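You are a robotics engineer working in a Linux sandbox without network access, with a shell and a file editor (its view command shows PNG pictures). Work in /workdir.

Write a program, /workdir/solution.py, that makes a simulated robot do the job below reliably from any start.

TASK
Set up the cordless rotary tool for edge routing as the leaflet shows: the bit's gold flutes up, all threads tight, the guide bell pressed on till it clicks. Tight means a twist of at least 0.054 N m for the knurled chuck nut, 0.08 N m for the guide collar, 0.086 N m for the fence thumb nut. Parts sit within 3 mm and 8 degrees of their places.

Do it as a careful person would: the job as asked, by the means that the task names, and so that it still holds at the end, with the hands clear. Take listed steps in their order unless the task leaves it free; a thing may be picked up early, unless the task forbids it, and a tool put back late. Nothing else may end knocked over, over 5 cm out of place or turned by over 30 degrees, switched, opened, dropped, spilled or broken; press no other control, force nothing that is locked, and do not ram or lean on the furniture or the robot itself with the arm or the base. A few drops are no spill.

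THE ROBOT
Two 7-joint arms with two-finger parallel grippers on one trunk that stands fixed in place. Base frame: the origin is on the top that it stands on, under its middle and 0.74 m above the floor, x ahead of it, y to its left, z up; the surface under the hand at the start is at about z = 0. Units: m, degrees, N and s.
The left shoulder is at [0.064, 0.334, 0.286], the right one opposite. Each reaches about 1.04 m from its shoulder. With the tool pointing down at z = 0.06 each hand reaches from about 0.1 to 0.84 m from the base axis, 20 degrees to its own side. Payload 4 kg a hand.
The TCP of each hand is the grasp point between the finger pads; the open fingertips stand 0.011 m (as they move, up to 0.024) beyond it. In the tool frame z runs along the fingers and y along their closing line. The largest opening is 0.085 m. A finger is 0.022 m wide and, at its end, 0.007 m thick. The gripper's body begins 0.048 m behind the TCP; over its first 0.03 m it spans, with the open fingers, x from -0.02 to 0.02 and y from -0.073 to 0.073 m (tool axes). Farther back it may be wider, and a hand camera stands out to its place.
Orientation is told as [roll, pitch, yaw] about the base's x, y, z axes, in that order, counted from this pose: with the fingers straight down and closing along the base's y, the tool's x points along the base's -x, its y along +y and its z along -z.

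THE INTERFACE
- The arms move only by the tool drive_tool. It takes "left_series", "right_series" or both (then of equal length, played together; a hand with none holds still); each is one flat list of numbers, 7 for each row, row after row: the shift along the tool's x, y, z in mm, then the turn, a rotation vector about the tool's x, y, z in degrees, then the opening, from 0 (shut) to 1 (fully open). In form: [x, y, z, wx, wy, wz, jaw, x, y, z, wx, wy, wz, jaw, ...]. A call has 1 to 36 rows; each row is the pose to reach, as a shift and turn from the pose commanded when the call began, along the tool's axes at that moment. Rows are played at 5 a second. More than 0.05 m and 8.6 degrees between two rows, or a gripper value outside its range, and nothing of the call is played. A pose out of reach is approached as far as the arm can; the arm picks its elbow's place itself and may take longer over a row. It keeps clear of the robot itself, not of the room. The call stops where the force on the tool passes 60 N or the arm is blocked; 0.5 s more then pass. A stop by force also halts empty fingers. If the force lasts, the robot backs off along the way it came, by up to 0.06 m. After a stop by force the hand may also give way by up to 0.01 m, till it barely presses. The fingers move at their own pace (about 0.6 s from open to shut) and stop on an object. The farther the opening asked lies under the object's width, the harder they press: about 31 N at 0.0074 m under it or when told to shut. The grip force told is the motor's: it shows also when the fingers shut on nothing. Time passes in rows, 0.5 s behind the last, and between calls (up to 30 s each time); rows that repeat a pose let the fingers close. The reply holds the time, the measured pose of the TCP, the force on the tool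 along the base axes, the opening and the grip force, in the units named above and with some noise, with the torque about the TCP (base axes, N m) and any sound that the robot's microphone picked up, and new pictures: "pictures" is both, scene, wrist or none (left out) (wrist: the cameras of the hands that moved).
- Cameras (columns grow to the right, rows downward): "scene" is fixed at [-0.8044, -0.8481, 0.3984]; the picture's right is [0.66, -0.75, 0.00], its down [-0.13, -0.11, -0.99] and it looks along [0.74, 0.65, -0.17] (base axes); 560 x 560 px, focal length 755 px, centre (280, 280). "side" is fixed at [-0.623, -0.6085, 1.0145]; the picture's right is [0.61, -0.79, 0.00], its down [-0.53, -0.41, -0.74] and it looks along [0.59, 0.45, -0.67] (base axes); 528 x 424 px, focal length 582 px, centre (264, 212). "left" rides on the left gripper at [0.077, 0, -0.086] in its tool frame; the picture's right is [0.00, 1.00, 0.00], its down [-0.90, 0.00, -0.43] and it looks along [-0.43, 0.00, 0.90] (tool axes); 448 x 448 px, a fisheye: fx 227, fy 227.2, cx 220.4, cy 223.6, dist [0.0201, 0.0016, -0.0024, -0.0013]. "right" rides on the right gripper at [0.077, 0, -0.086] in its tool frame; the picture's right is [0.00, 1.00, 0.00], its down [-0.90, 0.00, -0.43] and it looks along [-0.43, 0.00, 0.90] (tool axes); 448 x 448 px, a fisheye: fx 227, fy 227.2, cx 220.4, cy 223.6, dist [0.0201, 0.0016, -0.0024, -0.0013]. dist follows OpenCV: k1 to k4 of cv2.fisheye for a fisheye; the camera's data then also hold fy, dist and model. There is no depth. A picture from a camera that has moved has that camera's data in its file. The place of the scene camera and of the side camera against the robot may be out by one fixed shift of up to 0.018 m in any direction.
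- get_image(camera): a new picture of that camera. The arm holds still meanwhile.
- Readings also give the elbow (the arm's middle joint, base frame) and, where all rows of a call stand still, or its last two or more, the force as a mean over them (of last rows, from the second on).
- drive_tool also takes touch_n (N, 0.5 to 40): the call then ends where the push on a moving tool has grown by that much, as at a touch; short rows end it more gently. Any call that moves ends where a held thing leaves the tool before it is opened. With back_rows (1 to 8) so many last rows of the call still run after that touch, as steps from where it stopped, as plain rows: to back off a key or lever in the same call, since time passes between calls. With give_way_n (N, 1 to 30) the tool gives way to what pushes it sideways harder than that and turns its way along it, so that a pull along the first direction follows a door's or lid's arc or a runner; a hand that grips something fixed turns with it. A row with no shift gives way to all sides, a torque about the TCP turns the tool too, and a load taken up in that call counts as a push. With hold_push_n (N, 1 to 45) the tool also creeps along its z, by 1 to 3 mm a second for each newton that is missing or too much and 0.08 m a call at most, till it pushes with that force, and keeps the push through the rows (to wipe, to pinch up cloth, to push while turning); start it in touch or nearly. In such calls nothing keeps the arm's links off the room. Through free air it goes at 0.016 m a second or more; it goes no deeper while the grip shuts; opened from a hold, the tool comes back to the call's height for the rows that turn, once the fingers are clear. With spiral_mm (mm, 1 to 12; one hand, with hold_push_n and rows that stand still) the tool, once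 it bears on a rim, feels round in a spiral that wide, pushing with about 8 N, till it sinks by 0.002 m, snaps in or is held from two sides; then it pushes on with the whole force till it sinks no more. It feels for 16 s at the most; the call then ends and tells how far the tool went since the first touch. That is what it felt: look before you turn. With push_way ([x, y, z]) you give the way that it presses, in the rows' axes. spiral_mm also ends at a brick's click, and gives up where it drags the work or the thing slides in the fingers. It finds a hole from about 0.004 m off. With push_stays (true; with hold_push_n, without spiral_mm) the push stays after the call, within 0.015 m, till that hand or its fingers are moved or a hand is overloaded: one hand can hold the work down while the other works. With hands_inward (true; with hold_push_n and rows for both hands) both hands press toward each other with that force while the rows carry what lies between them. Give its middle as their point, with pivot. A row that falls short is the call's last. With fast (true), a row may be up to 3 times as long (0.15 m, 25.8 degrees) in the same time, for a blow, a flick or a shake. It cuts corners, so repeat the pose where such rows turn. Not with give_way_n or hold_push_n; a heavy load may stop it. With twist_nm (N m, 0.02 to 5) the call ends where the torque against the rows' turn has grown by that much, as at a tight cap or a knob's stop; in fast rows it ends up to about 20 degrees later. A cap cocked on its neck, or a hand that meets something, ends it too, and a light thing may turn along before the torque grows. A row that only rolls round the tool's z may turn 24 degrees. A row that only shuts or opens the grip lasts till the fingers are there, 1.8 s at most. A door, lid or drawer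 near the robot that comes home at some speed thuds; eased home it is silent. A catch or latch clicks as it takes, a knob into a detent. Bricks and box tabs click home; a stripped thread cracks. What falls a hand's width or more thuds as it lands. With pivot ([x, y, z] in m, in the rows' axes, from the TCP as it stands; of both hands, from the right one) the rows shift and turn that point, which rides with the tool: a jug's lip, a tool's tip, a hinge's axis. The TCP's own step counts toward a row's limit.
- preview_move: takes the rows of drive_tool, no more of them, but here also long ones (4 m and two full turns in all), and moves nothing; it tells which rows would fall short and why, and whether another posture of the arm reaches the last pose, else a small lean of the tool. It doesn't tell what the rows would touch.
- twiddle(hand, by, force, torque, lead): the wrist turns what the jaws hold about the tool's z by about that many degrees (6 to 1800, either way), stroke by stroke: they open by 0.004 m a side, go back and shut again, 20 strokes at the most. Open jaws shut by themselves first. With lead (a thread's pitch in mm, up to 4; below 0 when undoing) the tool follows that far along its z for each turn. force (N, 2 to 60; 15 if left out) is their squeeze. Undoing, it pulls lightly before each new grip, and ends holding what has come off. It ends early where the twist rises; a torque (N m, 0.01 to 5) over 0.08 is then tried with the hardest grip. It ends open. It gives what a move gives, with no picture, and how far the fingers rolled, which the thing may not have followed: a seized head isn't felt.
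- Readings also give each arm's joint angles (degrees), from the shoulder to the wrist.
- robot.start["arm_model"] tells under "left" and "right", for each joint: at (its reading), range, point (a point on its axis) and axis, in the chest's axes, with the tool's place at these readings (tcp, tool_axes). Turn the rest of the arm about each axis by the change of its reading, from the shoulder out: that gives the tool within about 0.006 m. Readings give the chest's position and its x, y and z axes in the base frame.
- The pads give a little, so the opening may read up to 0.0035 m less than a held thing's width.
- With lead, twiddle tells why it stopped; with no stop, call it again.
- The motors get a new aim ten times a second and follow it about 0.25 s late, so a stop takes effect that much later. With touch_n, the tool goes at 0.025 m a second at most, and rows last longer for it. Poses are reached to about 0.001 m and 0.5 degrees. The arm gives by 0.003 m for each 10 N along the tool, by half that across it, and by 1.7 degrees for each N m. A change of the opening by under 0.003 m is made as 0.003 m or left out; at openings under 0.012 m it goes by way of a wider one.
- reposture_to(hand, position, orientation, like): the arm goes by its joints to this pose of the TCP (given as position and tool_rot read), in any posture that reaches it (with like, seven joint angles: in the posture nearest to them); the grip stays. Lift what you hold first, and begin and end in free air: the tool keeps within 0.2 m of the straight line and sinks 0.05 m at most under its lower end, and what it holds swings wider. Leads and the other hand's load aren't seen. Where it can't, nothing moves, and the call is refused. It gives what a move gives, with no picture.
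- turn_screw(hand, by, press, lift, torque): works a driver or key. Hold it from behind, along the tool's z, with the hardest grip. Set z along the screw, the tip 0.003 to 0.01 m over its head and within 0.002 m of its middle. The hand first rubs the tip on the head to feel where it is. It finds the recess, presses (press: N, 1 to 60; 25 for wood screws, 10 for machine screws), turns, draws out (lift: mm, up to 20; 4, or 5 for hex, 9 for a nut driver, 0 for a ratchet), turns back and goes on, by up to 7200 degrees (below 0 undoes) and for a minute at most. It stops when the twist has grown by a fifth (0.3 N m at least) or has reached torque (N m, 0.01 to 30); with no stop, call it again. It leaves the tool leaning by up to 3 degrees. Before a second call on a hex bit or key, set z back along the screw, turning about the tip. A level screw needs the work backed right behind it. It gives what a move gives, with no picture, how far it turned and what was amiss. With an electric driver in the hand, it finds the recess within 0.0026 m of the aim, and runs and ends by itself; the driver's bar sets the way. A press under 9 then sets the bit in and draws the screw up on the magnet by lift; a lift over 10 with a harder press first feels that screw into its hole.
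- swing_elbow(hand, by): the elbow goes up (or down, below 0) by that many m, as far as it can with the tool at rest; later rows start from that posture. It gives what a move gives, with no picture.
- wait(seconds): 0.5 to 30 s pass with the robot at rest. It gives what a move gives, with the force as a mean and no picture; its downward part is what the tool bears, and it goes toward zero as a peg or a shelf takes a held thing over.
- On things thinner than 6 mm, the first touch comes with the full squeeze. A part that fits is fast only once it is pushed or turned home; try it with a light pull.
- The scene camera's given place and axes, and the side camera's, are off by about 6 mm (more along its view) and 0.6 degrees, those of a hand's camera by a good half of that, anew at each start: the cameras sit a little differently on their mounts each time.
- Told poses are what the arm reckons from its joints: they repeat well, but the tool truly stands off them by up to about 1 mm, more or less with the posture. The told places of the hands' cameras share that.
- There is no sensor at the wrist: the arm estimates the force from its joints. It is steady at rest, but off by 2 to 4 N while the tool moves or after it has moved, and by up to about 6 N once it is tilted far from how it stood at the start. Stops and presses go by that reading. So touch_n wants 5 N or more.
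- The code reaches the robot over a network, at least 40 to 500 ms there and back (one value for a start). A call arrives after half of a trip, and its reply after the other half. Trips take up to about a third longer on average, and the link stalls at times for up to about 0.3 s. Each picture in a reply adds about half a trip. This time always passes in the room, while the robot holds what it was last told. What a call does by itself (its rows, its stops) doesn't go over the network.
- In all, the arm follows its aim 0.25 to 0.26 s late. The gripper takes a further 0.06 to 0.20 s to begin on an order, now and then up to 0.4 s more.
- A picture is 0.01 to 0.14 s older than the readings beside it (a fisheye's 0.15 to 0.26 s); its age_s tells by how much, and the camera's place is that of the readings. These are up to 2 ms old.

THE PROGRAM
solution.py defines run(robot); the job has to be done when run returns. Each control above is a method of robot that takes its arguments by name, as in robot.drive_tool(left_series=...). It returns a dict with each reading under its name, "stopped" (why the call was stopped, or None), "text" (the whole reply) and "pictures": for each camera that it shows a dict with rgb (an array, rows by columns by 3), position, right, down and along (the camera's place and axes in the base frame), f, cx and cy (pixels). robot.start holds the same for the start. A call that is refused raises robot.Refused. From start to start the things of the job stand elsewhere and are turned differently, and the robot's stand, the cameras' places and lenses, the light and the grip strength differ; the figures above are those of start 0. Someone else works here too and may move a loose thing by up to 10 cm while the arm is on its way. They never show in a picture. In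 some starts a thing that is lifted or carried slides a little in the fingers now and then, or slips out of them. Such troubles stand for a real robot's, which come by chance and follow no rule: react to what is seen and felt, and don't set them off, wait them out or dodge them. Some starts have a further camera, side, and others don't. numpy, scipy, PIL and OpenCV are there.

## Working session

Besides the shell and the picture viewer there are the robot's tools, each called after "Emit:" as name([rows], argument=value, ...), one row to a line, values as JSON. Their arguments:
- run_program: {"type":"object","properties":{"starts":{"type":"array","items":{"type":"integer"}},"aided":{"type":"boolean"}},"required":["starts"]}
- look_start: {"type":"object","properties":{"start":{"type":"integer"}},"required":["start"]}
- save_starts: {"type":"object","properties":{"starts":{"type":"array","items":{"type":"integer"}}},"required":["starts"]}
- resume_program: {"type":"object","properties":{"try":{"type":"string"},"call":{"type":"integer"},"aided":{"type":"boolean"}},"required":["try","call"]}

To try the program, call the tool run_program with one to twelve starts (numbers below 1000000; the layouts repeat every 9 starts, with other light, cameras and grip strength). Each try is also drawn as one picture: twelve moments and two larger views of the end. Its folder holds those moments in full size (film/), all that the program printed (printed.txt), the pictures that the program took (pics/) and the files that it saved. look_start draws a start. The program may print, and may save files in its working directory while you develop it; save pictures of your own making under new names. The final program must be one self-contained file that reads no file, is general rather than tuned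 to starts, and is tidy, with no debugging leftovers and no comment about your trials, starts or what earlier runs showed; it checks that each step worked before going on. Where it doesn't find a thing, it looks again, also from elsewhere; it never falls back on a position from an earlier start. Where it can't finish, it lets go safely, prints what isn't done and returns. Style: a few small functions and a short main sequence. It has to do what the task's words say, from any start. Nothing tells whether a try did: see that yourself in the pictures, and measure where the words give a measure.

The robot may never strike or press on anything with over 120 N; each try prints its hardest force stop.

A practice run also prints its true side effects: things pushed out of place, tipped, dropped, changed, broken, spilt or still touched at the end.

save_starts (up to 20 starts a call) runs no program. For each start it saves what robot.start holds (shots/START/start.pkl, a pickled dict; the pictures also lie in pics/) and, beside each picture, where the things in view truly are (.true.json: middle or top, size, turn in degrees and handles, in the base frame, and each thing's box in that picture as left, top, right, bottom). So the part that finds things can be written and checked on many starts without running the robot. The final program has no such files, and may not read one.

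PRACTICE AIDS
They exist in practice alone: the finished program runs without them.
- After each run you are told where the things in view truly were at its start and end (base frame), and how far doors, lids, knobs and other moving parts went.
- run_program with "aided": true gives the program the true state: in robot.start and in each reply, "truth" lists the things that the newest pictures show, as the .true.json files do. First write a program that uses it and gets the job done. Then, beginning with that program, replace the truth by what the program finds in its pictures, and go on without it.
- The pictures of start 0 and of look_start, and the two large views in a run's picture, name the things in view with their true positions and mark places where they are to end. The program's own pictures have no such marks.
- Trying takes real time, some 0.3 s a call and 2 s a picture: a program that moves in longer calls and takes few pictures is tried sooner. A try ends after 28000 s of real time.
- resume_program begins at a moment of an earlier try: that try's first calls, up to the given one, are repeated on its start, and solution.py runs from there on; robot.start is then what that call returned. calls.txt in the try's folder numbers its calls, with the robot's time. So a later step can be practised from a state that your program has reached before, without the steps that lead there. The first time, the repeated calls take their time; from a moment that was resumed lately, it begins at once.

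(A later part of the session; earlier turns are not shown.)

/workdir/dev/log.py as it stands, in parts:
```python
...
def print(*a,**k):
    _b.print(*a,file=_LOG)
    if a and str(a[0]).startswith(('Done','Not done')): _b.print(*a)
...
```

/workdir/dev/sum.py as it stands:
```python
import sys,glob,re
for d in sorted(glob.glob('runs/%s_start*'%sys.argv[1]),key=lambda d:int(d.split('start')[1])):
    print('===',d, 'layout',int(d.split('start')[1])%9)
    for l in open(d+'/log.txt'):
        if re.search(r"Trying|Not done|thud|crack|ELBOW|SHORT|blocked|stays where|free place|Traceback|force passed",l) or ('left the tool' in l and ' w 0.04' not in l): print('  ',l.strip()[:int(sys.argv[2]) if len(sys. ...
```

Emit:
run_program(starts=[20,21,22,24,25,35,37,38,39,40,41,42], aided=true)

```text
start 20: the program ran to its end; ended at 1524 s after 782 calls; force stops 0; side effects: none; picture: runs/028_start20/film.png
truly, at the start (base frame, m): collet middle [0.155, 0.08, 0.023], turned -90.0 degrees; fluted trimming bit middle [0.155, 0.13, 0.041], turned -90.0 degrees; edge fence middle [0.26, -0.335, 0.009], turned -70.0 degrees; knurled chuck nut middle [0.153, 0.166, 0.023], turned -100.0 degrees; guide collar middle [0.029, 0.106, 0.017], turned -91.0 degrees; guide bell middle [0.272, -0.203, 0.036], turned -94.0 degrees; fence thumb nut middle [0.129, -0.213, 0.007], turned -98.0 degrees; fence thumb nut middle [-0.029, -0.251, 0.007], turned -72.0 degrees; edge guide leaflet middle [0.301, 0.15, 0.133], turned -93.0 degrees; cordless rotary tool middle [0.125, -0.05, 0.087], turned -90.0 degrees; sander leaflet middle [0.339, -0.65, 0.133], turned -90.0 degrees
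truly, at the end (base frame, m): edge fence middle [0.125, -0.082, 0.215], turned -90.0 degrees; knurled chuck nut middle [0.125, -0.05, 0.169], turned -82.0 degrees; guide collar middle [0.125, -0.05, 0.158], turned -16.0 degrees; guide bell middle [0.125, -0.064, 0.189], turned -90.0 degrees; fence thumb nut middle [0.105, -0.095, 0.223], turned 110.0 degrees; fence thumb nut middle [0.145, -0.095, 0.223], turned -49.0 degrees; cordless rotary tool middle [0.125, -0.05, 0.087], turned -89.0 degrees; edge guide leaflet middle [0.301, 0.15, 0.133], turned -93.0 degrees; new rubber drum middle [0.145, -0.91, 0.03], turned -90.0 degrees; sander leaflet middle [0.339, -0.65, 0.133], turned -90.0 degrees
Done: the tool is set up for edge routing.

start 21: the program ran to its end; ended at 1272 s after 576 calls; force stops 0; side effects: none; picture: runs/028_start21/film.png
truly, at the start (base frame, m): collet middle [0.155, 0.08, 0.023], turned -90.0 degrees; fluted trimming bit middle [0.155, 0.13, 0.041], turned -90.0 degrees; edge fence middle [0.266, -0.3, 0.009], turned -76.0 degrees; knurled chuck nut middle [0.161, 0.157, 0.023], turned -94.0 degrees; guide collar middle [0.064, 0.118, 0.017], turned -86.0 degrees; guide bell middle [0.132, -0.179, 0.036], turned -94.0 degrees; fence thumb nut middle [0.058, -0.206, 0.007], turned -110.0 degrees; fence thumb nut middle [-0.011, -0.187, 0.007], turned -78.0 degrees; edge guide leaflet middle [0.295, 0.155, 0.133], turned -91.0 degrees; cordless rotary tool middle [0.125, -0.05, 0.087], turned -90.0 degrees; sander leaflet middle [0.339, -0.65, 0.133], turned -90.0 degrees
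truly, at the end (base frame, m): edge fence middle [0.125, -0.082, 0.215], turned -90.0 degrees; knurled chuck nut middle [0.125, -0.05, 0.169], turned -69.0 degrees; guide collar middle [0.125, -0.05, 0.158], turned -97.0 degrees; guide bell middle [0.125, -0.064, 0.189], turned -90.0 degrees; fence thumb nut middle [0.105, -0.095, 0.223], turned 8.0 degrees; fence thumb nut middle [0.145, -0.095, 0.223], turned -121.0 degrees; cordless rotary tool middle [0.125, -0.05, 0.087], turned -89.0 degrees; worn sanding sleeve middle [0.125, -0.74, 0.117], turned -90.0 degrees; edge guide leaflet middle [0.295, 0.155, 0.133], turned -91.0 degrees; new rubber drum middle [0.145, -0.91, 0.03], turned -90.0 degrees; sander leaflet middle [0.339, -0.65, 0.133], turned -90.0 degrees
Done: the tool is set up for edge routing.

start 22: the program ran to its end; ended at 1644 s after 680 calls; force stops 0; side effects: none; picture: runs/028_start22/film.png
truly, at the start (base frame, m): collet middle [0.155, 0.13, 0.023], turned -90.0 degrees; fluted trimming bit middle [0.155, 0.18, 0.041], turned -90.0 degrees; edge fence middle [0.256, -0.209, 0.009], turned -95.0 degrees; knurled chuck nut middle [0.141, 0.235, 0.023], turned -90.0 degrees; guide collar middle [0.034, 0.123, 0.017], turned -96.0 degrees; guide bell middle [0.15, -0.155, 0.036], turned -111.0 degrees; fence thumb nut middle [0.008, -0.13, 0.007], turned -103.0 degrees; fence thumb nut middle [0.014, -0.088, 0.007], turned -81.0 degrees; edge guide leaflet middle [0.333, 0.119, 0.133], turned -91.0 degrees; sander leaflet middle [0.339, -0.6, 0.133], turned -90.0 degrees; cordless rotary tool middle [0.125, 0.0, 0.087], turned -90.0 degrees
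truly, at the end (base frame, m): edge fence middle [0.124, -0.032, 0.215], turned -90.0 degrees; knurled chuck nut middle [0.125, 0.0, 0.169], turned -114.0 degrees; guide collar middle [0.125, 0.0, 0.158], turned -111.0 degrees; guide bell middle [0.125, -0.014, 0.189], turned -90.0 degrees; fence thumb nut middle [0.145, -0.045, 0.223], turned -133.0 degrees; fence thumb nut middle [0.105, -0.045, 0.223], turned -106.0 degrees; cordless rotary tool middle [0.125, 0.0, 0.087], turned -89.0 degrees; worn sanding sleeve middle [0.125, -0.69, 0.117], turned -90.0 degrees; edge guide leaflet middle [0.333, 0.119, 0.133], turned -91.0 degrees; new rubber drum middle [0.145, -0.86, 0.03], turned -90.0 degrees
Done: the tool is set up for edge routing.

start 24: the program ran to its end; ended at 919 s after 447 calls; force stops 0; side effects: none; picture: runs/028_start24/film.png
truly, at the start (base frame, m): fluted trimming bit middle [0.155, 0.13, 0.041], turned -90.0 degrees; edge fence middle [0.16, -0.338, 0.009], turned -104.0 degrees; knurled chuck nut middle [0.164, 0.19, 0.023], turned -85.0 degrees; guide collar middle [0.01, 0.093, 0.017], turned -102.0 degrees; guide bell middle [0.227, -0.228, 0.036], turned -114.0 degrees; fence thumb nut middle [0.088, -0.151, 0.007], turned -123.0 degrees; fence thumb nut middle [-0.045, -0.201, 0.007], turned -107.0 degrees; sander leaflet middle [0.339, -0.65, 0.133], turned -90.0 degrees; edge guide leaflet middle [0.311, 0.096, 0.133], turned -86.0 degrees; worn sanding sleeve middle [0.125, -0.74, 0.117], turned -90.0 degrees; cordless rotary tool middle [0.125, -0.05, 0.087], turned -90.0 degrees; scrap tray middle [0.115, -0.52, 0.015], turned -90.0 degrees
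truly, at the end (base frame, m): fluted trimming bit middle [0.125, -0.05, 0.183], turned -104.0 degrees; edge fence middle [0.16, -0.338, 0.009], turned -104.0 degrees; knurled chuck nut middle [0.125, -0.05, 0.169], turned -77.0 degrees; guide collar middle [0.125, -0.05, 0.158], turned 4.0 degrees; guide bell middle [0.208, -0.252, 0.026], turned -85.0 degrees; fence thumb nut middle [0.088, -0.151, 0.007], turned -123.0 degrees; fence thumb nut middle [-0.045, -0.201, 0.007], turned -107.0 degrees; worn sanding sleeve middle [0.125, -0.74, 0.117], turned -90.0 degrees; cordless rotary tool middle [0.125, -0.05, 0.087], turned -89.0 degrees; edge guide leaflet middle [0.311, 0.096, 0.133], turned -86.0 degrees; new rubber drum middle [0.145, -0.91, 0.03], turned -90.0 degrees; sander leaflet middle [0.339, -0.65, 0.133], turned -90.0 degrees
Not done: guide bell, and the steps after it (the guide bell could not be put in its place).

start 25: the program ran to its end; ended at 1288 s after 575 calls; force stops 0; side effects: none; picture: runs/028_start25/film.png
truly, at the start (base frame, m): collet middle [0.155, 0.08, 0.023], turned -90.0 degrees; fluted trimming bit middle [0.155, 0.13, 0.041], turned -90.0 degrees; edge fence middle [0.29, -0.298, 0.009], turned -112.0 degrees; knurled chuck nut middle [0.164, 0.167, 0.023], turned -89.0 degrees; guide collar middle [0.091, 0.151, 0.017], turned -86.0 degrees; guide bell middle [0.173, -0.202, 0.036], turned -92.0 degrees; fence thumb nut middle [0.058, -0.183, 0.007], turned -91.0 degrees; fence thumb nut middle [0.024, -0.252, 0.007], turned -70.0 degrees; edge guide leaflet middle [0.313, 0.086, 0.133], turned -82.0 degrees; sander leaflet middle [0.339, -0.65, 0.133], turned -90.0 degrees; cordless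 rotary tool middle [0.125, -0.05, 0.087], turned -90.0 degrees
truly, at the end (base frame, m): fluted trimming bit middle [0.125, -0.05, 0.183], turned 32.0 degrees; edge fence middle [0.125, -0.082, 0.215], turned -89.0 degrees; knurled chuck nut middle [0.125, -0.05, 0.169], turned 43.0 degrees; guide collar middle [0.125, -0.05, 0.158], turned -86.0 degrees; guide bell middle [0.125, -0.064, 0.189], turned -89.0 degrees; fence thumb nut middle [0.146, -0.095, 0.223], turned -36.0 degrees; fence thumb nut middle [0.106, -0.095, 0.223], turned -68.0 degrees; cordless rotary tool middle [0.125, -0.05, 0.087], turned -89.0 degrees; worn sanding sleeve middle [0.125, -0.74, 0.117], turned -90.0 degrees; edge guide leaflet middle [0.313, 0.086, 0.133], turned -82.0 degrees; new rubber drum middle [0.145, -0.91, 0.03], turned -90.0 degrees; sander leaflet middle [0.339, -0.65, 0.133], turned -90.0 degrees
Done: the tool is set up for edge routing.

start 35: the program ran to its end; ended at 1234 s after 555 calls; force stops 0; side effects: none; picture: runs/028_start35/film.png
truly, at the start (base frame, m): collet middle [0.155, 0.08, 0.023], turned -90.0 degrees; fluted trimming bit middle [0.155, 0.13, 0.041], turned -90.0 degrees; edge fence middle [0.28, -0.203, 0.009], turned -76.0 degrees; knurled chuck nut middle [0.148, 0.156, 0.023], turned -91.0 degrees; guide collar middle [0.055, 0.103, 0.017], turned -70.0 degrees; guide bell middle [0.178, -0.221, 0.036], turned -92.0 degrees; fence thumb nut middle [0.093, -0.186, 0.007], turned -108.0 degrees; fence thumb nut middle [-0.025, -0.122, 0.007], turned -112.0 degrees; edge guide leaflet middle [0.303, 0.159, 0.133], turned -96.0 degrees; cordless rotary tool middle [0.125, -0.05, 0.087], turned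 -90.0 degrees; sander leaflet middle [0.339, -0.65, 0.133], turned -90.0 degrees; scrap tray middle [0.115, -0.52, 0.015], turned -90.0 degrees
truly, at the end (base frame, m): edge fence middle [0.126, -0.082, 0.215], turned -90.0 degrees; knurled chuck nut middle [0.125, -0.05, 0.169], turned -115.0 degrees; guide collar middle [0.125, -0.05, 0.158], turned 5.0 degrees; guide bell middle [0.125, -0.064, 0.189], turned -89.0 degrees; fence thumb nut middle [0.106, -0.095, 0.223], turned -122.0 degrees; fence thumb nut middle [0.146, -0.095, 0.223], turned -140.0 degrees; cordless rotary tool middle [0.125, -0.05, 0.087], turned -89.0 degrees; worn sanding sleeve middle [0.125, -0.74, 0.117], turned -90.0 degrees; edge guide leaflet middle [0.303, 0.159, 0.133], turned -96.0 degrees; new rubber drum middle [0.145, -0.91, 0.03], turned -90.0 degrees; sander leaflet middle [0.339, -0.65, 0.133], turned -90.0 degrees
Not done: second thumb nut, and the steps after it (the thumb nut does not sit in its place).

start 37: the program ran to its end; ended at 772 s after 450 calls; force stops 0; side effects: none; picture: runs/028_start37/film.png
truly, at the start (base frame, m): collet middle [0.155, 0.08, 0.023], turned -90.0 degrees; fluted trimming bit middle [0.155, 0.13, 0.041], turned -90.0 degrees; edge fence middle [0.268, -0.243, 0.009], turned -59.0 degrees; knurled chuck nut middle [0.163, 0.188, 0.023], turned -95.0 degrees; guide collar middle [0.079, 0.12, 0.017], turned -119.0 degrees; guide bell middle [0.17, -0.224, 0.036], turned -68.0 degrees; fence thumb nut middle [0.081, -0.196, 0.007], turned -103.0 degrees; fence thumb nut middle [0.027, -0.14, 0.007], turned -103.0 degrees; edge guide leaflet middle [0.341, 0.105, 0.133], turned -88.0 degrees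; cordless rotary tool middle [0.125, -0.05, 0.087], turned -90.0 degrees; sander leaflet middle [0.339, -0.65, 0.133], turned -90.0 degrees; scrap tray middle [0.115, -0.52, 0.015], turned -90.0 degrees
truly, at the end (base frame, m): fluted trimming bit middle [0.125, -0.05, 0.183], turned -92.0 degrees; edge fence middle [0.268, -0.243, 0.009], turned -59.0 degrees; knurled chuck nut middle [0.125, -0.05, 0.169], turned 26.0 degrees; guide collar middle [0.125, -0.05, 0.158], turned -119.0 degrees; guide bell middle [0.179, -0.247, 0.026], turned -69.0 degrees; fence thumb nut middle [0.081, -0.196, 0.007], turned -103.0 degrees; fence thumb nut middle [0.027, -0.14, 0.007], turned -103.0 degrees; worn sanding sleeve middle [0.125, -0.74, 0.117], turned -90.0 degrees; cordless rotary tool middle [0.125, -0.05, 0.087], turned -89.0 degrees; new rubber drum middle [0.145, -0.91, 0.03], turned -90.0 degrees; edge guide leaflet middle [0.341, 0.105, 0.133], turned -88.0 degrees; sander leaflet middle [0.339, -0.65, 0.133], turned -90.0 degrees
Not done: guide bell, and the steps after it (the guide bell could not be put in its place).

start 38: the program ran to its end; ended at 1255 s after 610 calls; force stops 0; side effects: none; picture: runs/028_start38/film.png
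truly, at the start (base frame, m): collet middle [0.155, 0.08, 0.023], turned -90.0 degrees; fluted trimming bit middle [0.155, 0.13, 0.041], turned -90.0 degrees; edge fence middle [0.26, -0.335, 0.009], turned -70.0 degrees; knurled chuck nut middle [0.153, 0.166, 0.023], turned -100.0 degrees; guide collar middle [0.029, 0.106, 0.017], turned -91.0 degrees; guide bell middle [0.272, -0.203, 0.036], turned -94.0 degrees; fence thumb nut middle [0.129, -0.213, 0.007], turned -98.0 degrees; fence thumb nut middle [-0.029, -0.251, 0.007], turned -72.0 degrees; edge guide leaflet middle [0.301, 0.15, 0.133], turned -93.0 degrees; sander leaflet middle [0.339, -0.65, 0.133], turned -90.0 degrees; cordless rotary tool middle [0.125, -0.05, 0.087], turned -90.0 degrees; scrap tray middle [0.115, -0.52, 0.015], turned -90.0 degrees; worn sanding sleeve middle [0.125, -0.74, 0.117], turned -90.0 degrees
truly, at the end (base frame, m): fluted trimming bit middle [0.125, -0.05, 0.183], turned -87.0 degrees; edge fence middle [0.126, -0.082, 0.215], turned -90.0 degrees; knurled chuck nut middle [0.125, -0.05, 0.169], turned -101.0 degrees; guide collar middle [0.125, -0.05, 0.158], turned 24.0 degrees; guide bell middle [0.125, -0.064, 0.189], turned -90.0 degrees; fence thumb nut middle [0.145, -0.095, 0.223], turned 107.0 degrees; fence thumb nut middle [0.105, -0.096, 0.223], turned -80.0 degrees; cordless rotary tool middle [0.125, -0.05, 0.087], turned -90.0 degrees; worn sanding sleeve middle [0.125, -0.74, 0.117], turned -90.0 degrees; edge guide leaflet middle [0.301, 0.15, 0.133], turned -93.0 degrees; new rubber drum middle [0.145, -0.91, 0.03], turned -90.0 degrees; sander leaflet middle [0.339, -0.65, 0.133], turned -90.0 degrees
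Done: the tool is set up for edge routing.

start 39: the program ran to its end; ended at 1222 s after 542 calls; force stops 0; side effects: none; picture: runs/028_start39/film.png
truly, at the start (base frame, m): collet middle [0.155, 0.08, 0.023], turned -90.0 degrees; fluted trimming bit middle [0.155, 0.13, 0.041], turned -90.0 degrees; edge fence middle [0.266, -0.3, 0.009], turned -76.0 degrees; knurled chuck nut middle [0.161, 0.157, 0.023], turned -94.0 degrees; guide collar middle [0.064, 0.118, 0.017], turned -86.0 degrees; guide bell middle [0.132, -0.179, 0.036], turned -94.0 degrees; fence thumb nut middle [0.058, -0.206, 0.007], turned -110.0 degrees; fence thumb nut middle [-0.011, -0.187, 0.007], turned -78.0 degrees; edge guide leaflet middle [0.295, 0.155, 0.133], turned -91.0 degrees; sander leaflet middle [0.339, -0.65, 0.133], turned -90.0 degrees; cordless rotary tool middle [0.125, -0.05, 0.087], turned -90.0 degrees; scrap tray middle [0.115, -0.52, 0.015], turned -90.0 degrees
truly, at the end (base frame, m): edge fence middle [0.125, -0.082, 0.215], turned -90.0 degrees; guide collar middle [0.125, -0.05, 0.158], turned -100.0 degrees; guide bell middle [0.125, -0.063, 0.189], turned -90.0 degrees; fence thumb nut middle [0.105, -0.095, 0.223], turned 8.0 degrees; fence thumb nut middle [0.145, -0.095, 0.223], turned -91.0 degrees; cordless rotary tool middle [0.125, -0.05, 0.087], turned -90.0 degrees; worn sanding sleeve middle [0.125, -0.74, 0.117], turned -90.0 degrees; edge guide leaflet middle [0.295, 0.155, 0.133], turned -91.0 degrees; new rubber drum middle [0.145, -0.91, 0.03], turned -90.0 degrees; sander leaflet middle [0.339, -0.65, 0.133], turned -90.0 degrees
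Done: the tool is set up for edge routing.

start 40: the program ran to its end; ended at 386 s after 277 calls; force stops 8, the hardest at 65 N; side effects: none; picture: runs/028_start40/film.png
truly, at the start (base frame, m): collet middle [0.155, 0.13, 0.023], turned -90.0 degrees; fluted trimming bit middle [0.155, 0.18, 0.041], turned -90.0 degrees; edge fence middle [0.256, -0.209, 0.009], turned -95.0 degrees; knurled chuck nut middle [0.141, 0.235, 0.023], turned -90.0 degrees; guide collar middle [0.034, 0.123, 0.017], turned -96.0 degrees; guide bell middle [0.15, -0.155, 0.036], turned -111.0 degrees; fence thumb nut middle [0.008, -0.13, 0.007], turned -104.0 degrees; fence thumb nut middle [0.014, -0.088, 0.007], turned -81.0 degrees; edge guide leaflet middle [0.333, 0.119, 0.133], turned -91.0 degrees; cordless rotary tool middle [0.125, 0.0, 0.087], turned -90.0 degrees; sander leaflet middle [0.339, -0.6, 0.133], turned -90.0 degrees
truly, at the end (base frame, m): collet middle [0.125, 0.0, 0.165], turned -112.0 degrees; fluted trimming bit middle [0.142, 0.076, 0.011], turned 168.0 degrees; edge fence middle [0.256, -0.209, 0.009], turned -95.0 degrees; knurled chuck nut middle [0.141, 0.235, 0.023], turned -90.0 degrees; guide collar middle [0.034, 0.123, 0.017], turned -96.0 degrees; guide bell middle [0.15, -0.155, 0.036], turned -111.0 degrees; fence thumb nut middle [0.008, -0.13, 0.007], turned -104.0 degrees; fence thumb nut middle [0.014, -0.088, 0.007], turned -81.0 degrees; edge guide leaflet middle [0.354, 0.123, 0.133], turned -90.0 degrees; cordless rotary tool middle [0.125, 0.0, 0.087], turned -90.0 degrees; blue t-shirt middle [0.064, 0.617, 0.032], its own corners (two of the hem, then the upper outer ends) [[0.059, 0.696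, 0.001], [0.069, 0.624, 0.001], [-0.034, 0.567, 0.001], [0.141, 0.672, 0.001]], the middle of its top edge [0.042, 0.533, 0.005], 20% lying open
Not done: bit, and the steps after it (the bit could not be put in its place).

start 41: the program ran to its end; ended at 1402 s after 589 calls; force stops 0; side effects: none; picture: runs/028_start41/film.png
truly, at the start (base frame, m): collet middle [0.155, 0.08, 0.023], turned -90.0 degrees; fluted trimming bit middle [0.155, 0.13, 0.041], turned -90.0 degrees; edge fence middle [0.228, -0.331, 0.009], turned -72.0 degrees; knurled chuck nut middle [0.165, 0.177, 0.023], turned -88.0 degrees; guide collar middle [0.087, 0.149, 0.017], turned -114.0 degrees; guide bell middle [0.211, -0.179, 0.036], turned -99.0 degrees; fence thumb nut middle [0.012, -0.135, 0.007], turned -110.0 degrees; fence thumb nut middle [0.05, -0.111, 0.007], turned -95.0 degrees; edge guide leaflet middle [0.307, 0.139, 0.133], turned -85.0 degrees; cordless rotary tool middle [0.125, -0.05, 0.087], turned -90.0 degrees; sander leaflet middle [0.339, -0.65, 0.133], turned -90.0 degrees
truly, at the end (base frame, m): edge fence middle [0.126, -0.082, 0.215], turned -87.0 degrees; knurled chuck nut middle [0.125, -0.05, 0.169], turned -39.0 degrees; guide collar middle [0.125, -0.05, 0.158], turned -54.0 degrees; guide bell middle [0.125, -0.063, 0.189], turned -87.0 degrees; fence thumb nut middle [0.147, -0.094, 0.223], turned -130.0 degrees; fence thumb nut middle [0.107, -0.096, 0.223], turned -114.0 degrees; cordless rotary tool middle [0.125, -0.05, 0.087], turned -89.0 degrees; edge guide leaflet middle [0.307, 0.139, 0.133], turned -85.0 degrees; new rubber drum middle [0.145, -0.91, 0.03], turned -90.0 degrees; sander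 leaflet middle [0.339, -0.65, 0.133], turned -90.0 degrees
Done: the tool is set up for edge routing.

start 42: the program ran to its end; ended at 1424 s after 622 calls; force stops 0; side effects: none; picture: runs/028_start42/film.png
truly, at the start (base frame, m): collet middle [0.155, 0.08, 0.023], turned -90.0 degrees; fluted trimming bit middle [0.155, 0.13, 0.041], turned -90.0 degrees; edge fence middle [0.16, -0.338, 0.009], turned -104.0 degrees; knurled chuck nut middle [0.164, 0.19, 0.023], turned -85.0 degrees; guide collar middle [0.01, 0.093, 0.017], turned -103.0 degrees; guide bell middle [0.227, -0.228, 0.036], turned -114.0 degrees; fence thumb nut middle [0.088, -0.151, 0.007], turned -123.0 degrees; fence thumb nut middle [-0.045, -0.201, 0.007], turned -107.0 degrees; edge guide leaflet middle [0.311, 0.096, 0.133], turned -87.0 degrees; sander leaflet middle [0.339, -0.65, 0.133], turned -90.0 degrees; cordless rotary tool middle [0.125, -0.05, 0.087], turned -90.0 degrees; scrap tray middle [0.115, -0.52, 0.015], turned -90.0 degrees
truly, at the end (base frame, m): edge fence middle [0.126, -0.083, 0.215], turned -89.0 degrees; knurled chuck nut middle [0.125, -0.05, 0.169], turned 36.0 degrees; guide collar middle [0.125, -0.05, 0.158], turned -10.0 degrees; guide bell middle [0.125, -0.064, 0.189], turned -89.0 degrees; fence thumb nut middle [0.146, -0.095, 0.223], turned -149.0 degrees; fence thumb nut middle [0.106, -0.095, 0.223], turned -130.0 degrees; cordless rotary tool middle [0.125, -0.05, 0.087], turned -89.0 degrees; worn sanding sleeve middle [0.125, -0.74, 0.117], turned -90.0 degrees; edge guide leaflet middle [0.311, 0.096, 0.133], turned -87.0 degrees; new rubber drum middle [0.145, -0.91, 0.03], turned -90.0 degrees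; sander leaflet middle [0.339, -0.65, 0.133], turned -90.0 degrees
Done: the tool is set up for edge routing.
```

```bash
cd /workdir; python3 dev/sum.py 028 150
```

```text
=== runs/028_start20 layout 2
   Trying again: the fence is not where it should be.
   free place [ 274.38 -274.25   10.    -68.66]
   free place [ -49.08 -191.24   14.   -180.  ]
   Trying again: the thumb nut has slid in the fingers.
   ELBOW raised [ 47  27 -48  93  22  69 171] [143.8 -95.3 246.5]
   ELBOW raised [ 50  26 -42  93  18  68 174] [145.5 -95.4 244.8]
   ELBOW raised [ 50  26 -42  93  18  68 174] [144.7 -95.1 243.4]
   ELBOW raised [ 62  22 -31  94  12  67 174] [104.6 -95.6 246.2]
   ELBOW raised [ 60  22 -32  94  12  66 175] [105.3 -95.1 245.1]
   ELBOW raised [ 60  22 -32  95  12  66 175] [105.8 -93.6 244.3]
   ELBOW raised [ 66  22 -25  94  10  67  38] [104.8 -94.9 245.1]
=== runs/028_start21 layout 3
   SHORT [127.17 -50.82 241.52 -90.     0.  ] [126.1 -50.2 241.5] [68.5, 15.4, -14.5, 101.9, 4.3, 63.4, 6.0]
   Trying again: the thumb nut has been moved.
   ELBOW raised [ 51  25 -41  92  18  69 174] [144.4 -96.  247. ]
   ELBOW raised [ 50  26 -42  92  18  69 175] [145.7 -96.2 245.3]
   ELBOW raised [ 58  23 -30  93  13  67 133] [144.7 -95.7 243.3]
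   ELBOW raised [ 61  23 -32  94  12  67 175] [105.5 -93.9 246.5]
   ELBOW raised [ 60  23 -32  94  12  67 175] [105.6 -95.1 245. ]
   ELBOW raised [ 60  23 -32  94  12  67 174] [106.3 -94.6 243.8]
=== runs/028_start22 layout 4
   Trying again: the collet will not go in.
   SHORT [124.95   0.72 241.52 -90.     0.  ] [124.4   0.2 242. ] [62.1, 9.0, -19.3, 110.1, 3.6, 61.2, 7.2]
   ELBOW raised [ 39  21 -51 101  18  66 175] [145.  -44.7 244.4]
   ELBOW raised [ 36  22 -54 101  19  66 174] [145.4 -45.5 244.6]
   ELBOW raised [ 52  17 -33 102  11  64 123] [144.8 -44.8 243.6]
   ELBOW raised [ 57  16 -25 102   8  64 155] [144.2 -44.4 243.8]
   ELBOW raised [ 51  18 -41 102  12  65 174] [105.  -44.5 245.8]
   ELBOW raised [ 50  18 -41 103  12  64 175] [105.  -44.6 244.9]
   ELBOW raised [ 81  14  -2 104   1  63 172] [104.6 -45.1 242.1]
=== runs/028_start24 layout 6
   Trying again: the guide bell has slid in the fingers.
   ! #329 t=691 l [ 223.8 -225.4   86.2] [0.3, 1.3, 2.1] w 0.0 heard: thud | stopped in row 7 (left hand): the held thing left the tool; the commanded po
   SHORT [ 227.16 -226.28   85.02 -113.92    0.  ] [ 223.8 -225.4   86.2] [66.2, 49.6, -14.0, 73.6, 12.4, 58.5, 32.1]
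   Trying again: the guide bell is nowhere to be seen.
   Trying again: the guide bell is nowhere to be seen.
   Trying again: the guide bell is nowhere to be seen.
   Trying again: the guide bell is nowhere to be seen.
   Trying again: the guide bell is nowhere to be seen.
   Not done: guide bell, and the steps after it (the guide bell could not be put in its place).
=== runs/028_start25 layout 7
   ! #360 t=643 l [125.1 -50.4 243.1] [0.3, -0.4, 0.4] w 0.0317 stopped in row 1 (left hand): the held thing left the tool; the commanded pose is now the
   SHORT [127.09 -50.83 241.46 -90.     0.  ] [125.1 -50.4 243.1] [68.1, 15.1, -15.1, 101.9, 4.3, 63.3, 5.6]
   free place [ -15.63 -192.19   14.   -225.  ]
   ELBOW raised [ 46  27 -48  92  21  69 172] [145.1 -94.6 245.9]
   ELBOW raised [ 47  27 -45  93  19  68 173] [145.2 -96.5 244.6]
   ELBOW raised [ 50  26 -41  93  18  68 175] [145.  -94.4 244.5]
   ELBOW raised [ 61  22 -32  94  12  67 174] [105.2 -94.3 247. ]
   ELBOW raised [ 60  22 -33  94  13  66 174] [103.5 -94.1 244.7]
   ELBOW raised [ 60  22 -33  95  12  66 174] [104.7 -93.9 243.7]
   ELBOW raised [ 65  22 -26  94  10  67  42] [104.1 -95.6 242.9]
=== runs/028_start35 layout 8
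   ELBOW raised [ 49  26 -42  92  18  69 175] [145.6 -94.1 247.7]
   ELBOW raised [ 49  26 -43  92  18  69 175] [145.1 -95.6 248.1]
   ELBOW raised [ 58  23 -29  93  12  67 155] [144.3 -94.7 245.9]
   Trying again: the thumb nut is not where it should be.
   ELBOW raised [ 59  23 -34  94  13  67 175] [105.3 -94.8 249.9]
   ELBOW raised [ 61  22 -32  94  12  67 175] [103.1 -94.7 246.8]
   ELBOW raised [ 60  23 -34  94  13  66 174] [104.4 -95.4 244.9]
   ELBOW raised [ 52  26 -47  94  20  69 176] [104.  -93.7 244.7]
   SHORT [ 104.6   -94.67  267.56 -125.  ] [103.9 -93.4 267.4] [47.1, 71.3, -119.8, 91.0, 68.4, 117.4, 175.1]
   SHORT [ 104.6   -94.67  267.56 -125.  ] [103.8 -93.3 266.7] [47.2, 71.4, -119.6, 91.1, 68.4, 117.4, 175.6]
   SHORT [104.6  -94.67 267.56 -75.  ] [102.1 -92.2 266.5] [47.2, 71.3, -119.6, 91.3, 68.2, 117.3, 175.3]
   SHORT [104.6  -94.67 267.56 -75.  ] [101.5 -91.8 266.6] [47.3, 71.3, -119.7, 91.4, 68.2, 117.3, 175.5]
   Not done: second thumb nut, and the steps after it (the thumb nut does not sit in its place).
   SHORT [101.62 -91.72 350.    35.4    0.1 ] [100.4 -90.7 274.5] [47.1, 70.4, -120.1, 90.9, 67.5, 117.4, 175.4]
   SHORT [101.62 -91.72 350.    35.4    0.1 ] [ 99.7 -89.  282.2] [47.1, 69.5, -120.3, 90.2, 66.8, 117.7, 175.1]
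   The left hand stays where it is: the left hand could not get to its place.
=== runs/028_start37 layout 1
   Trying again: the guide bell has slid in the fingers.
   Trying again: the guide bell is nowhere to be seen.
   Trying again: the guide bell is nowhere to be seen.
   Trying again: the guide bell is nowhere to be seen.
   Trying again: the guide bell is nowhere to be seen.
   Trying again: the guide bell is nowhere to be seen.
   Not done: guide bell, and the steps after it (the guide bell could not be put in its place).
=== runs/028_start38 layout 2
   SHORT [126.9  -51.59 241.52 -90.     0.  ] [125.8 -51.9 241.1] [68.2, 15.4, -15.1, 102.0, 4.6, 62.9, 5.4]
   ELBOW raised [ 50  26 -42  92  18  68 175] [145.1 -95.9 245.7]
   ELBOW raised [ 50  26 -42  92  18  69 175] [145.3 -95.3 245.1]
   ELBOW raised [ 47  27 -46  92  20  69 174] [146.7 -95.7 242.5]
   free place [ -30.03 -211.95   14.    -90.  ]
   ELBOW raised [ 60  22 -32  94  12  66 174] [106.3 -95.7 247. ]
   ELBOW raised [ 61  23 -32  93  12  67 174] [104.9 -96.3 244.7]
   ELBOW raised [ 63  22 -29  94  11  66 175] [105.9 -96.2 244.7]
=== runs/028_start39 layout 3
   ! #364 t=630 l [125.4 -49.2 242.8] [0.0, 0.6, 0.1] w 0.0391 stopped in row 1 (left hand): the held thing left the tool; the commanded pose is now the 
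   SHORT [126.33 -48.31 241.51 -90.     0.  ] [125.4 -49.2 242.8] [67.9, 15.0, -14.9, 102.2, 3.9, 63.1, 6.2]
   ELBOW raised [ 51  25 -41  92  18  69 174] [144.4 -95.4 246.7]
   ELBOW raised [ 51  26 -41  92  18  69 174] [143.8 -96.1 244.8]
   ELBOW raised [ 48  27 -46  92  21  69 172] [146.  -94.7 243.4]
   ELBOW raised [ 62  23 -32  93  13  68 174] [103.8 -95.  246.7]
   ELBOW raised [ 58  24 -36  94  14  67 174] [105.7 -95.3 245.1]
   ELBOW raised [ 61  23 -32  94  13  67 175] [104.3 -94.8 244.5]
=== runs/028_start40 layout 4
   ! #136 t=191 r [133.3  51.7 289.5] [0.7, 1.6, 0.8] w 0.0 heard: thud | stopped in row 6 (right hand): the held thing left the tool; the commanded pose
   SHORT [124.81   0.25 290.   180.     0.  ] [133.3  51.7 289.5] [57.0, 14.3, -27.9, 95.2, 7.0, 72.1, 97.9]
   Trying again: the bit slipped out of the fingers.
   Trying again: the bit is not where it should be.
   SHORT [288.49  24.82  97.   100.     0.  ] [279.7  30.4 134. ] [50.5, 26.8, -13.5, 108.5, 12.6, 43.3, 28.9]
   SHORT [288.49  24.82  97.   100.     0.  ] [277.5  32.9 128.4] [51.1, 27.2, -13.3, 109.4, 13.1, 41.5, 28.1]
   Trying again: the right hand could not get to its place.
   SHORT [287.09  24.73  97.   100.     0.  ] [278.6  30.5 135.1] [48.1, 27.4, -15.4, 107.4, 11.3, 44.9, 31.1]
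   SHORT [287.09  24.73  97.   100.     0.  ] [276.8  33.2 125.5] [52.2, 26.8, -12.8, 110.9, 15.0, 39.4, 26.0]
   Trying again: the right hand could not get to its place.
   SHORT [289.56  24.87  97.   100.     0.  ] [282.3  29.7 143. ] [43.3, 27.9, -21.3, 105.8, 14.1, 47.7, 29.1]
   SHORT [289.56  24.87  97.   100.     0.  ] [279.   33.1 133.7] [45.3, 28.0, -20.3, 107.8, 15.9, 44.3, 26.6]
   Trying again: the right hand could not get to its place.
   SHORT [288.91  24.95  97.   100.     0.  ] [282.3  28.5 142. ] [40.2, 29.1, -26.1, 105.3, 17.5, 48.9, 25.5]
   SHORT [288.91  24.95  97.   100.     0.  ] [279.2  32.8 133.5] [42.0, 29.0, -25.1, 107.5, 19.3, 45.3, 23.1]
   Trying again: the right hand could not get to its place.
   Not done: bit, and the steps after it (the bit could not be put in its place).
=== runs/028_start41 layout 5
   Trying again: the guide collar is not where it should be.
   SHORT [124.7  -49.27 241.55 -87.     0.  ] [125.2 -50.  241.1] [69.7, 15.1, -13.1, 102.2, 3.8, 63.0, 2.7]
   ELBOW raised [ 50  25 -41  93  18  68 175] [146.5 -96.  248.3]
   ELBOW raised [ 51  26 -41  92  18  69 175] [145.4 -94.9 245.7]
   ELBOW raised [ 48  27 -45  92  20  70 173] [147.  -95.9 244.2]
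   free place [   9.89 -151.5    14.   -135.  ]
   ELBOW raised [ 63  22 -29  94  12  67 175] [106.1 -95.3 246.6]
   ELBOW raised [ 60  23 -33  94  13  67 174] [107.2 -96.8 246.3]
   ELBOW raised [ 62  22 -30  94  12  66 175] [107.9 -97.3 244.7]
=== runs/028_start42 layout 6
   SHORT [123.95 -49.38 241.54 -90.     0.  ] [124.9 -49.9 242.3] [67.9, 15.1, -15.6, 102.1, 4.8, 63.2, 4.6]
   free place [ 199.38 -238.38   10.    -14.04]
   free place [   8.31 -150.98   14.   -150.  ]
   ELBOW raised [ 51  25 -41  92  18  69 175] [143.9 -95.4 246.2]
   ELBOW raised [ 50  26 -42  93  18  68 174] [145.1 -95.  244.5]
   ELBOW raised [ 48  27 -45  92  20  69 173] [144.9 -96.  243.4]
   ELBOW raised [ 61  23 -32  93  13  68 174] [104.9 -95.2 246. ]
   ELBOW raised [ 60  22 -34  94  13  66 174] [105.5 -93.8 244.8]
   ELBOW raised [ 62  22 -31  94  12  66 174] [103.6 -95.1 242.8]
```

```bash
cd /workdir && for s in 24 37; do echo "=== $s"; sed -n '/Step: guide bell/,$p' runs/028_start$s/log.txt | grep -v spot | cut -c1-200 | head -16; done; echo == 20; grep -B9 -A12 "has slid" runs/028_start20/log.txt | grep -v "spot" | cut -c1-180; echo == 22; sed -n '/Step: collet/,/Step: bit/p' runs/028_start22/log.txt | grep -v spot | grep -v touch | cut -c1-180 | head -70
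```

```text
=== 24
Step: guide bell
  tri chuck nut [125.21 -49.52 179.99 -90.  ] guess [125.14 -49.79 180.   -90.  ] mount [-0.46  2.91 -0.11] [0.06 0.07 0.26] each [125.48 -52.8  180.   -90.  ] [122.73 -51.56 180.   -90.  ]
  plan guide bell [ 227.96 -225.63   55.   -114.      0.  ] [-149.0, -79.0]
  tri guide bell [ 231.89 -215.6    53.45 -113.92] guess [ 232.64 -215.13   53.   -114.  ] mount [-0.34  2.65 -0.3 ] [-0.    0.04  0.26] each [ 232.61 -215.44   52.62 -114.18] [ 231.71 -215.     53.04
  shows #310 guide bell True [ 231.89 -215.6    53.45 -113.92] [0.0683, 0.085]
  settle #315 [ 227.23 -226.11   55.45 -113.92    0.  ] miss [ 0.07 -0.29 -0.45] q [ 66  52 -14  74  14  55  32]
  shut 0.0577
    TRUE in hand guide bell [ 2.   -0.11 19.1 ] tilt 0 yaw -0.08034420798060182 w 0.0577
  shows #319 guide bell True [ 231.58 -215.54   83.55 -113.92] [0.0577, 0.085]
    TRUE in hand guide bell [ 3.86  0.33 26.11] tilt 9 yaw 0.0 w 0.0577
  shows #325 guide bell False [123.46 -48.42 283.51 -90.  ] [0.0577, 0.085]
Trying again: the guide bell has slid in the fingers.
    ! #329 t=691 l [ 223.8 -225.4   86.2] [0.3, 1.3, 2.1] w 0.0 heard: thud | stopped in row 7 (left hand): the held thing left the tool; the commanded pose is now the measured one
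  SHORT [ 227.16 -226.28   85.02 -113.92    0.  ] [ 223.8 -225.4   86.2] [66.2, 49.6, -14.0, 73.6, 12.4, 58.5, 32.1]
  settle #332 [ 227.16 -226.28   85.02 -113.92    0.  ] miss [ 0.14  0.08 -0.62] q [ 66  50 -14  73  12  59  32]
    ! #333 t=699 l [ 227.7 -227.    65.5] [-0.2, 1.4, 4.2] w 0.0 stopped in row 17 (left hand): touch
=== 37
Step: guide bell
  tri chuck nut [125.95 -49.86 179.99 -90.  ] guess [125.71 -50.39 180.02 -90.  ] mount [ 0.22  1.67 -4.8 ] [0.24 0.07 0.11] each [127.96 -50.58 180.02 -90.  ] [125.25 -51.21 180.02 -90.  ]
  plan guide bell [ 168.79 -222.56   55.    -69.      0.  ] [-104.0, -34.0]
  tri guide bell [ 165.08 -211.55   53.23  -68.62] guess [ 164.67 -211.82   53.    -69.  ] mount [ 0.39  1.27 -5.43] [0.14 0.01 0.11] each [ 165.44 -210.46   51.81  -68.05] [ 163.67 -210.73   50.93  -
  shows #317 guide bell True [ 165.08 -211.55   53.23  -68.62] [0.0684, 0.0853]
  settle #320 [ 169.27 -222.26   55.23  -68.62    0.  ] miss [ 0.23 -0.04 -0.23] q [ 76  49  -6  80   6  51 -14]
  shut 0.0577
    TRUE in hand guide bell [ 1.95  0.22 19.1 ] tilt 0 yaw -0.37783076307948704 w 0.0577
  shows #324 guide bell True [ 165.32 -210.26   83.03  -68.62] [0.0577, 0.0853]
    TRUE in hand guide bell [ 2.24 -0.26 21.6 ] tilt 2 yaw 0.0 w 0.0577
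  shows #330 guide bell False [125.68 -49.18 283.55 -90.  ] [0.0577, 0.0853]
Trying again: the guide bell has slid in the fingers.
  settle #335 [ 169.31 -222.37   85.3   -68.62    0.  ] miss [-0.01  0.27 -0.2 ] q [ 75  47  -7  78   6  55 -14]
    ! #336 t=592 l [ 169.9 -223.3   63.2] [2.1, -0.6, 1.5] w 0.0577 stopped in row 20 (left hand): touch
  lower [ 169.9 -223.3   63.2] [2.1, -0.6, 1.5] top [ 165.7  -212.48   61.07  -68.62]
    TRUE moved guide bell [ 179. -247.   26.] yaw -69.0 tilt 52
== 20
  shows #626 thumb nut True [ -51.83 -189.74   14.66  -90.  ] [0.0256, 0.0851]
  settle #630 [ -51.83 -189.74   27.16 -150.      0.  ] miss [ 0.03 -0.16  0.14] q [ 82  55 -37  87  39  52  19]
  shut 0.0156
    TRUE in hand fence thumb nut [ 0.31  0.03 20.4 ] tilt 0 yaw 80.0 w 0.0156
  shows #634 thumb nut True [ -51.78 -189.92   44.96 -150.  ] [0.0156, 0.0851]
    TRUE in hand fence thumb nut [ 0.1   0.36 19.9 ] tilt 0 yaw 79.0 w 0.0156
  shows #640 thumb nut False [143.38 -94.98 256.46 -90.  ] [0.0156, 0.0851]
Trying again: the thumb nut has slid in the fingers.
  settle #646 [ -51.76 -189.7    57.1  -150.      0.  ] miss [-0.24 -0.1   0.4 ] q [ 81  52 -38  86  37  55  20]
  lower [ -52.  -190.5   27.3] [1.1, 3.2, 7.2] top [ -52.08 -190.52   14.86 -150.  ]
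  plan thumb nut [ -52.57 -190.27   26.5  -150.      0.  ] [-185.0, -115.0]
  tri thumb nut [ -51.9  -190.83   13.93  -90.  ] guess [ -52.57 -190.27   14.    -90.  ] mount [ 2.07  3.4  -1.11] [-0.43  0.16  0.44] each [ -52.04 -190.89   14.    -90.  ] [ -51
  shows #673 thumb nut True [ -51.9  -190.83   13.93  -90.  ] [0.026, 0.0851]
  settle #677 [ -51.9  -190.83   26.43 -150.      0.  ] miss [ 0.1   0.03 -0.03] q [ 82  55 -36  87  38  51  19]
  shut 0.0148
    TRUE in hand fence thumb nut [ 0.16  0.19 19.  ] tilt 0 yaw 66.0 w 0.0148
== 22
Step: collet
  plan collet [154.13 130.24  49.   180.     0.  ] [145.0, 215.0]
  tri collet [154.97 130.06  32.88 180.  ] guess [154.13 130.24  33.   180.  ] mount [2.12 2.75 6.58] [-0.19  0.07  0.17] each [155.07 130.2   33.   180.  ] [154.72 130.08  33.   1
  shows #65 collet True [154.97 130.06  32.88 180.  ] [0.0853, 0.0172]
  settle #70 [154.97 130.06  48.88 180.     0.  ] miss [0.33 0.04 0.52] q [ 70  42 -13 101  14  39  90]
  shut 0.0073
  settle #74 [154.97 130.06  48.88 202.5    0.  ] miss [ 0.03 -0.16  1.02] q [ 66  42 -19 101  21  40 106]
  shut 0.0068
    TRUE in hand collet [-0.21  0.02 27.4 ] tilt 1 yaw -292.5 w 0.0068
  shows #78 collet True [154.72 129.84  62.28 202.5 ] [0.0853, 0.0068]
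    TRUE in hand collet [ 0.45  0.3  27.8 ] tilt 0 yaw -292.0 w 0.0068
  shows #84 collet True [125.37   0.66 203.68 180.  ] [0.0853, 0.0068]
  settle #87 [125.27   0.02 208.14 180.     0.  ] miss [-0.27  0.08  0.26] q [ 58  12 -24 114   6  55  94]
  lower [125.    0.8 204.6] [0.8, -1.3, 0.6] top [124.97   0.86 187.48 180.  ]
  settle #94 [125.27   0.02 207.6  180.     0.  ] miss [0.23 0.18 0.3 ] q [ 58  12 -25 114   6  55  94]
  lower [125.5   0.5 204.3] [0.0, 0.0, 1.5] top [125.47   0.56 187.18 180.  ]
  settle #98 [124.47   0.02 207.3  180.     0.  ] miss [-0.27  0.08  0.4 ] q [ 58  12 -25 114   6  55  94]
  lower [124.5   0.4 204.6] [1.9, -1.7, 0.6] top [124.47   0.46 187.48 180.  ]
  settle #105 [126.07   0.02 207.6  180.     0.  ] miss [ 0.43 -0.52  0.3 ] q [ 57  12 -25 114   7  55  94]
  lower [126.4  -0.2 204.5] [0.4, -2.0, 0.6] top [126.37  -0.14 187.38 180.  ]
  settle #112 [125.27  -0.78 207.5  180.     0.  ] miss [-0.47  0.18 -0.1 ] q [ 57  12 -26 114   7  55  94]
  lower [124.9  -0.8 204.1] [-0.2, 0.1, 0.7] top [124.87  -0.74 186.98 180.  ]
  settle #117 [125.27   0.82 207.1  180.     0.  ] miss [0.23 0.08 0.7 ] q [ 57  13 -26 114   7  55  94]
  lower [124.8   1.7 204.3] [1.0, -0.4, -0.3] top [124.77   1.76 187.18 180.  ]
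  settle #121 [123.67   0.02 207.3  180.     0.  ] miss [-0.07  0.18 -0.3 ] q [ 57  13 -26 114   7  55  93]
  lower [123.7   1.1 204.3] [-0.4, -0.5, -1.7] top [123.67   1.16 187.18 180.  ]
  settle #128 [126.87   0.02 207.3  180.     0.  ] miss [ 0.33 -0.12 -0.  ] q [ 56  13 -26 114   7  55  94]
  lower [127.3  -0.1 204.3] [-0.2, -0.1, -0.5] top [127.27  -0.04 187.18 180.  ]
  settle #135 [124.47  -1.38 207.3  180.     0.  ] miss [ 0.23 -0.32 -0.2 ] q [ 56  12 -26 114   7  55  94]
  lower [124.9  -1.3 204.1] [0.1, -0.7, 0.5] top [124.87  -1.24 186.98 180.  ]
  settle #142 [126.07   1.42 207.1  180.     0.  ] miss [-0.07 -0.52  0.2 ] q [ 56  13 -27 114   7  55  93]
  lower [125.9   1.6 204.1] [0.0, -0.7, -0.7] top [125.87   1.66 186.98 180.  ]
  settle #146 [126.07  -1.38 207.1  180.     0.  ] miss [-0.17 -0.02 -0.1 ] q [ 56  13 -27 114   7  55  94]
  lower [125.9  -1.1 204. ] [0.6, -2.0, 1.0] top [125.87  -1.07 186.88 180.  ]
  settle #150 [124.47   1.42 207.   180.     0.  ] miss [-0.27 -0.22 -0.1 ] q [ 56  13 -27 114   7  55  93]
  lower [124.3   1.6 204.1] [0.1, -1.3, -0.6] top [124.27   1.66 186.98 180.  ]
  settle #154 [122.87   0.02 207.1  180.     0.  ] miss [ 0.13 -0.12  0.2 ] q [ 56  13 -27 114   7  55  93]
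  lower [122.7  -0.3 203.9] [-0.5, -0.6, 0.7] top [122.67  -0.24 186.78 180.  ]
  settle #159 [127.67   0.02 206.9  180.     0.  ] miss [-0.17 -0.12 -0.  ] q [ 55  13 -27 114   7  55  94]
  lower [127.6   0.2 204.2] [-0.3, -0.3, -0.6] top [127.57   0.23 187.08 180.  ]
Trying again: the collet will not go in.
  settle #168 [155.02 130.08  80.   202.5    0.  ] miss [-0.32  0.02  0.5 ] q [ 62  40 -25  99  23  45 104]
  lower [154.7 130.   49.5] [-0.9, -2.5, 4.6] top [154.68 130.06  32.38 202.5 ]
  plan collet [154.18 130.41  49.   180.     0.  ] [145.0, 215.0]
  tri collet [154.87 130.12  32.73 180.  ] guess [154.18 130.41  33.   180.  ] mount [2.13 2.82 6.65] [-0.18  0.04  0.18] each [154.86 130.3   33.   180.  ] [154.57 130.04  33.   1
  shows #197 collet True [154.87 130.12  32.73 180.  ] [0.0853, 0.0169]
  settle #203 [154.87 130.12  48.73 180.     0.  ] miss [ 0.33  0.08 -0.03] q [ 64  43 -22 100  23  41  82]
  shut 0.0073
  settle #207 [154.87 130.12  48.73 202.5    0.  ] miss [-0.07  0.18 -0.03] q [ 61  44 -27 100  28  42  99]
  shut 0.0068
    TRUE in hand collet [ 1.07  0.02 25.6 ] tilt 1 yaw -292.5 w 0.0068
  shows #211 collet True [154.78 130.32  62.52 202.5 ] [0.0853, 0.0068]
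    TRUE in hand collet [ 0.85  0.06 26.3 ] tilt 1 yaw -293.0 w 0.0068
  shows #217 collet True [124.64   0.88 203.23 180.  ] [0.0853, 0.0068]
  settle #222 [125.41   0.02 207.1  180.     0.  ] miss [-0.11  0.18 -0.7 ] q [ 50  14 -34 114  10  55  91]
  lower [125.7  -0.  191.3] [0.3, -1.0, 0.0] top [125.54   0.08 175.23 180.  ]
    TRUE moved collet [125.   0. 165.] yaw -113.0 tilt 0
  tri collet [124.98   0.03 175.55 -90.  ] guess [125.21   0.02 175.02 -90.  ] mount [2.13 2.81 6.63] [-0.18  0.04  0.18] each [125.15  -0.16 175.02 -90.  ] [125.27   0.17 175.02 -
== #232 t 361.8 real 448
Step: bit
```

```bash
cd /workdir && python3 - <<'E'
import glob,re,numpy as np
for d in sorted(glob.glob('runs/028_start*')):
    out=[];prev=None
    for l in open(d+'/log.txt'):
        m=re.match(r"  shut ([\d.]+)",l)
        if m: w0=float(m[1]); prev=None
        m=re.match(r"    TRUE in hand (.*?) \[(.*?)\] tilt (\d+) yaw (\S+) w (\S+)",l)
        if m:
            p=np.array(m[2].split(),float)
            if abs(p[1])>10: continue
            v=np.r_[p,float(m[3]),float(m[4]),float(m[5])*1e3]
            if prev is None:
                if abs(v[5]-w0*1e3)>0.25 or v[3]>2: out.append('%s@lift w%+.1f tilt%d'%(m[1].split()[-1],v[5]-w0*1e3,v[3]))
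            else:
                dv=v-prev; dv[4]=(dv[4]+180)%360-180
                if (np.abs(dv)>[1.7,9,1.7,2,3,.25]).any(): out.append('%s@carry dx%.0f dz%.0f tilt%d spin%d w%+.1f'%(m[1].split()[-1],dv[0],dv[2],v[3],dv[4],dv[5]))
            prev=v
    print(d[9:],'; '.join(out))
E
```

```text
start20 bit@carry dx0 dz-0 tilt0 spin22 w+0.0; collar@lift w-0.6 tilt0; nut@carry dx-0 dz-2 tilt0 spin1 w+0.0
start21 nut@carry dx-0 dz0 tilt0 spin13 w-0.5
start22 nut@carry dx-42 dz30 tilt0 spin32 w+0.0; nut@carry dx42 dz-30 tilt0 spin-32 w+0.0
start24 bell@carry dx2 dz7 tilt9 spin0 w+0.0
start25 bit@lift w-0.7 tilt1; fence@carry dx-0 dz1 tilt3 spin0 w+0.0; nut@carry dx-0 dz0 tilt0 spin0 w-0.3
start35 nut@carry dx1 dz-0 tilt0 spin-26 w-1.0
start37 bell@carry dx0 dz2 tilt2 spin0 w+0.0
start38 
start39 
start40 
start41 
start42 
```

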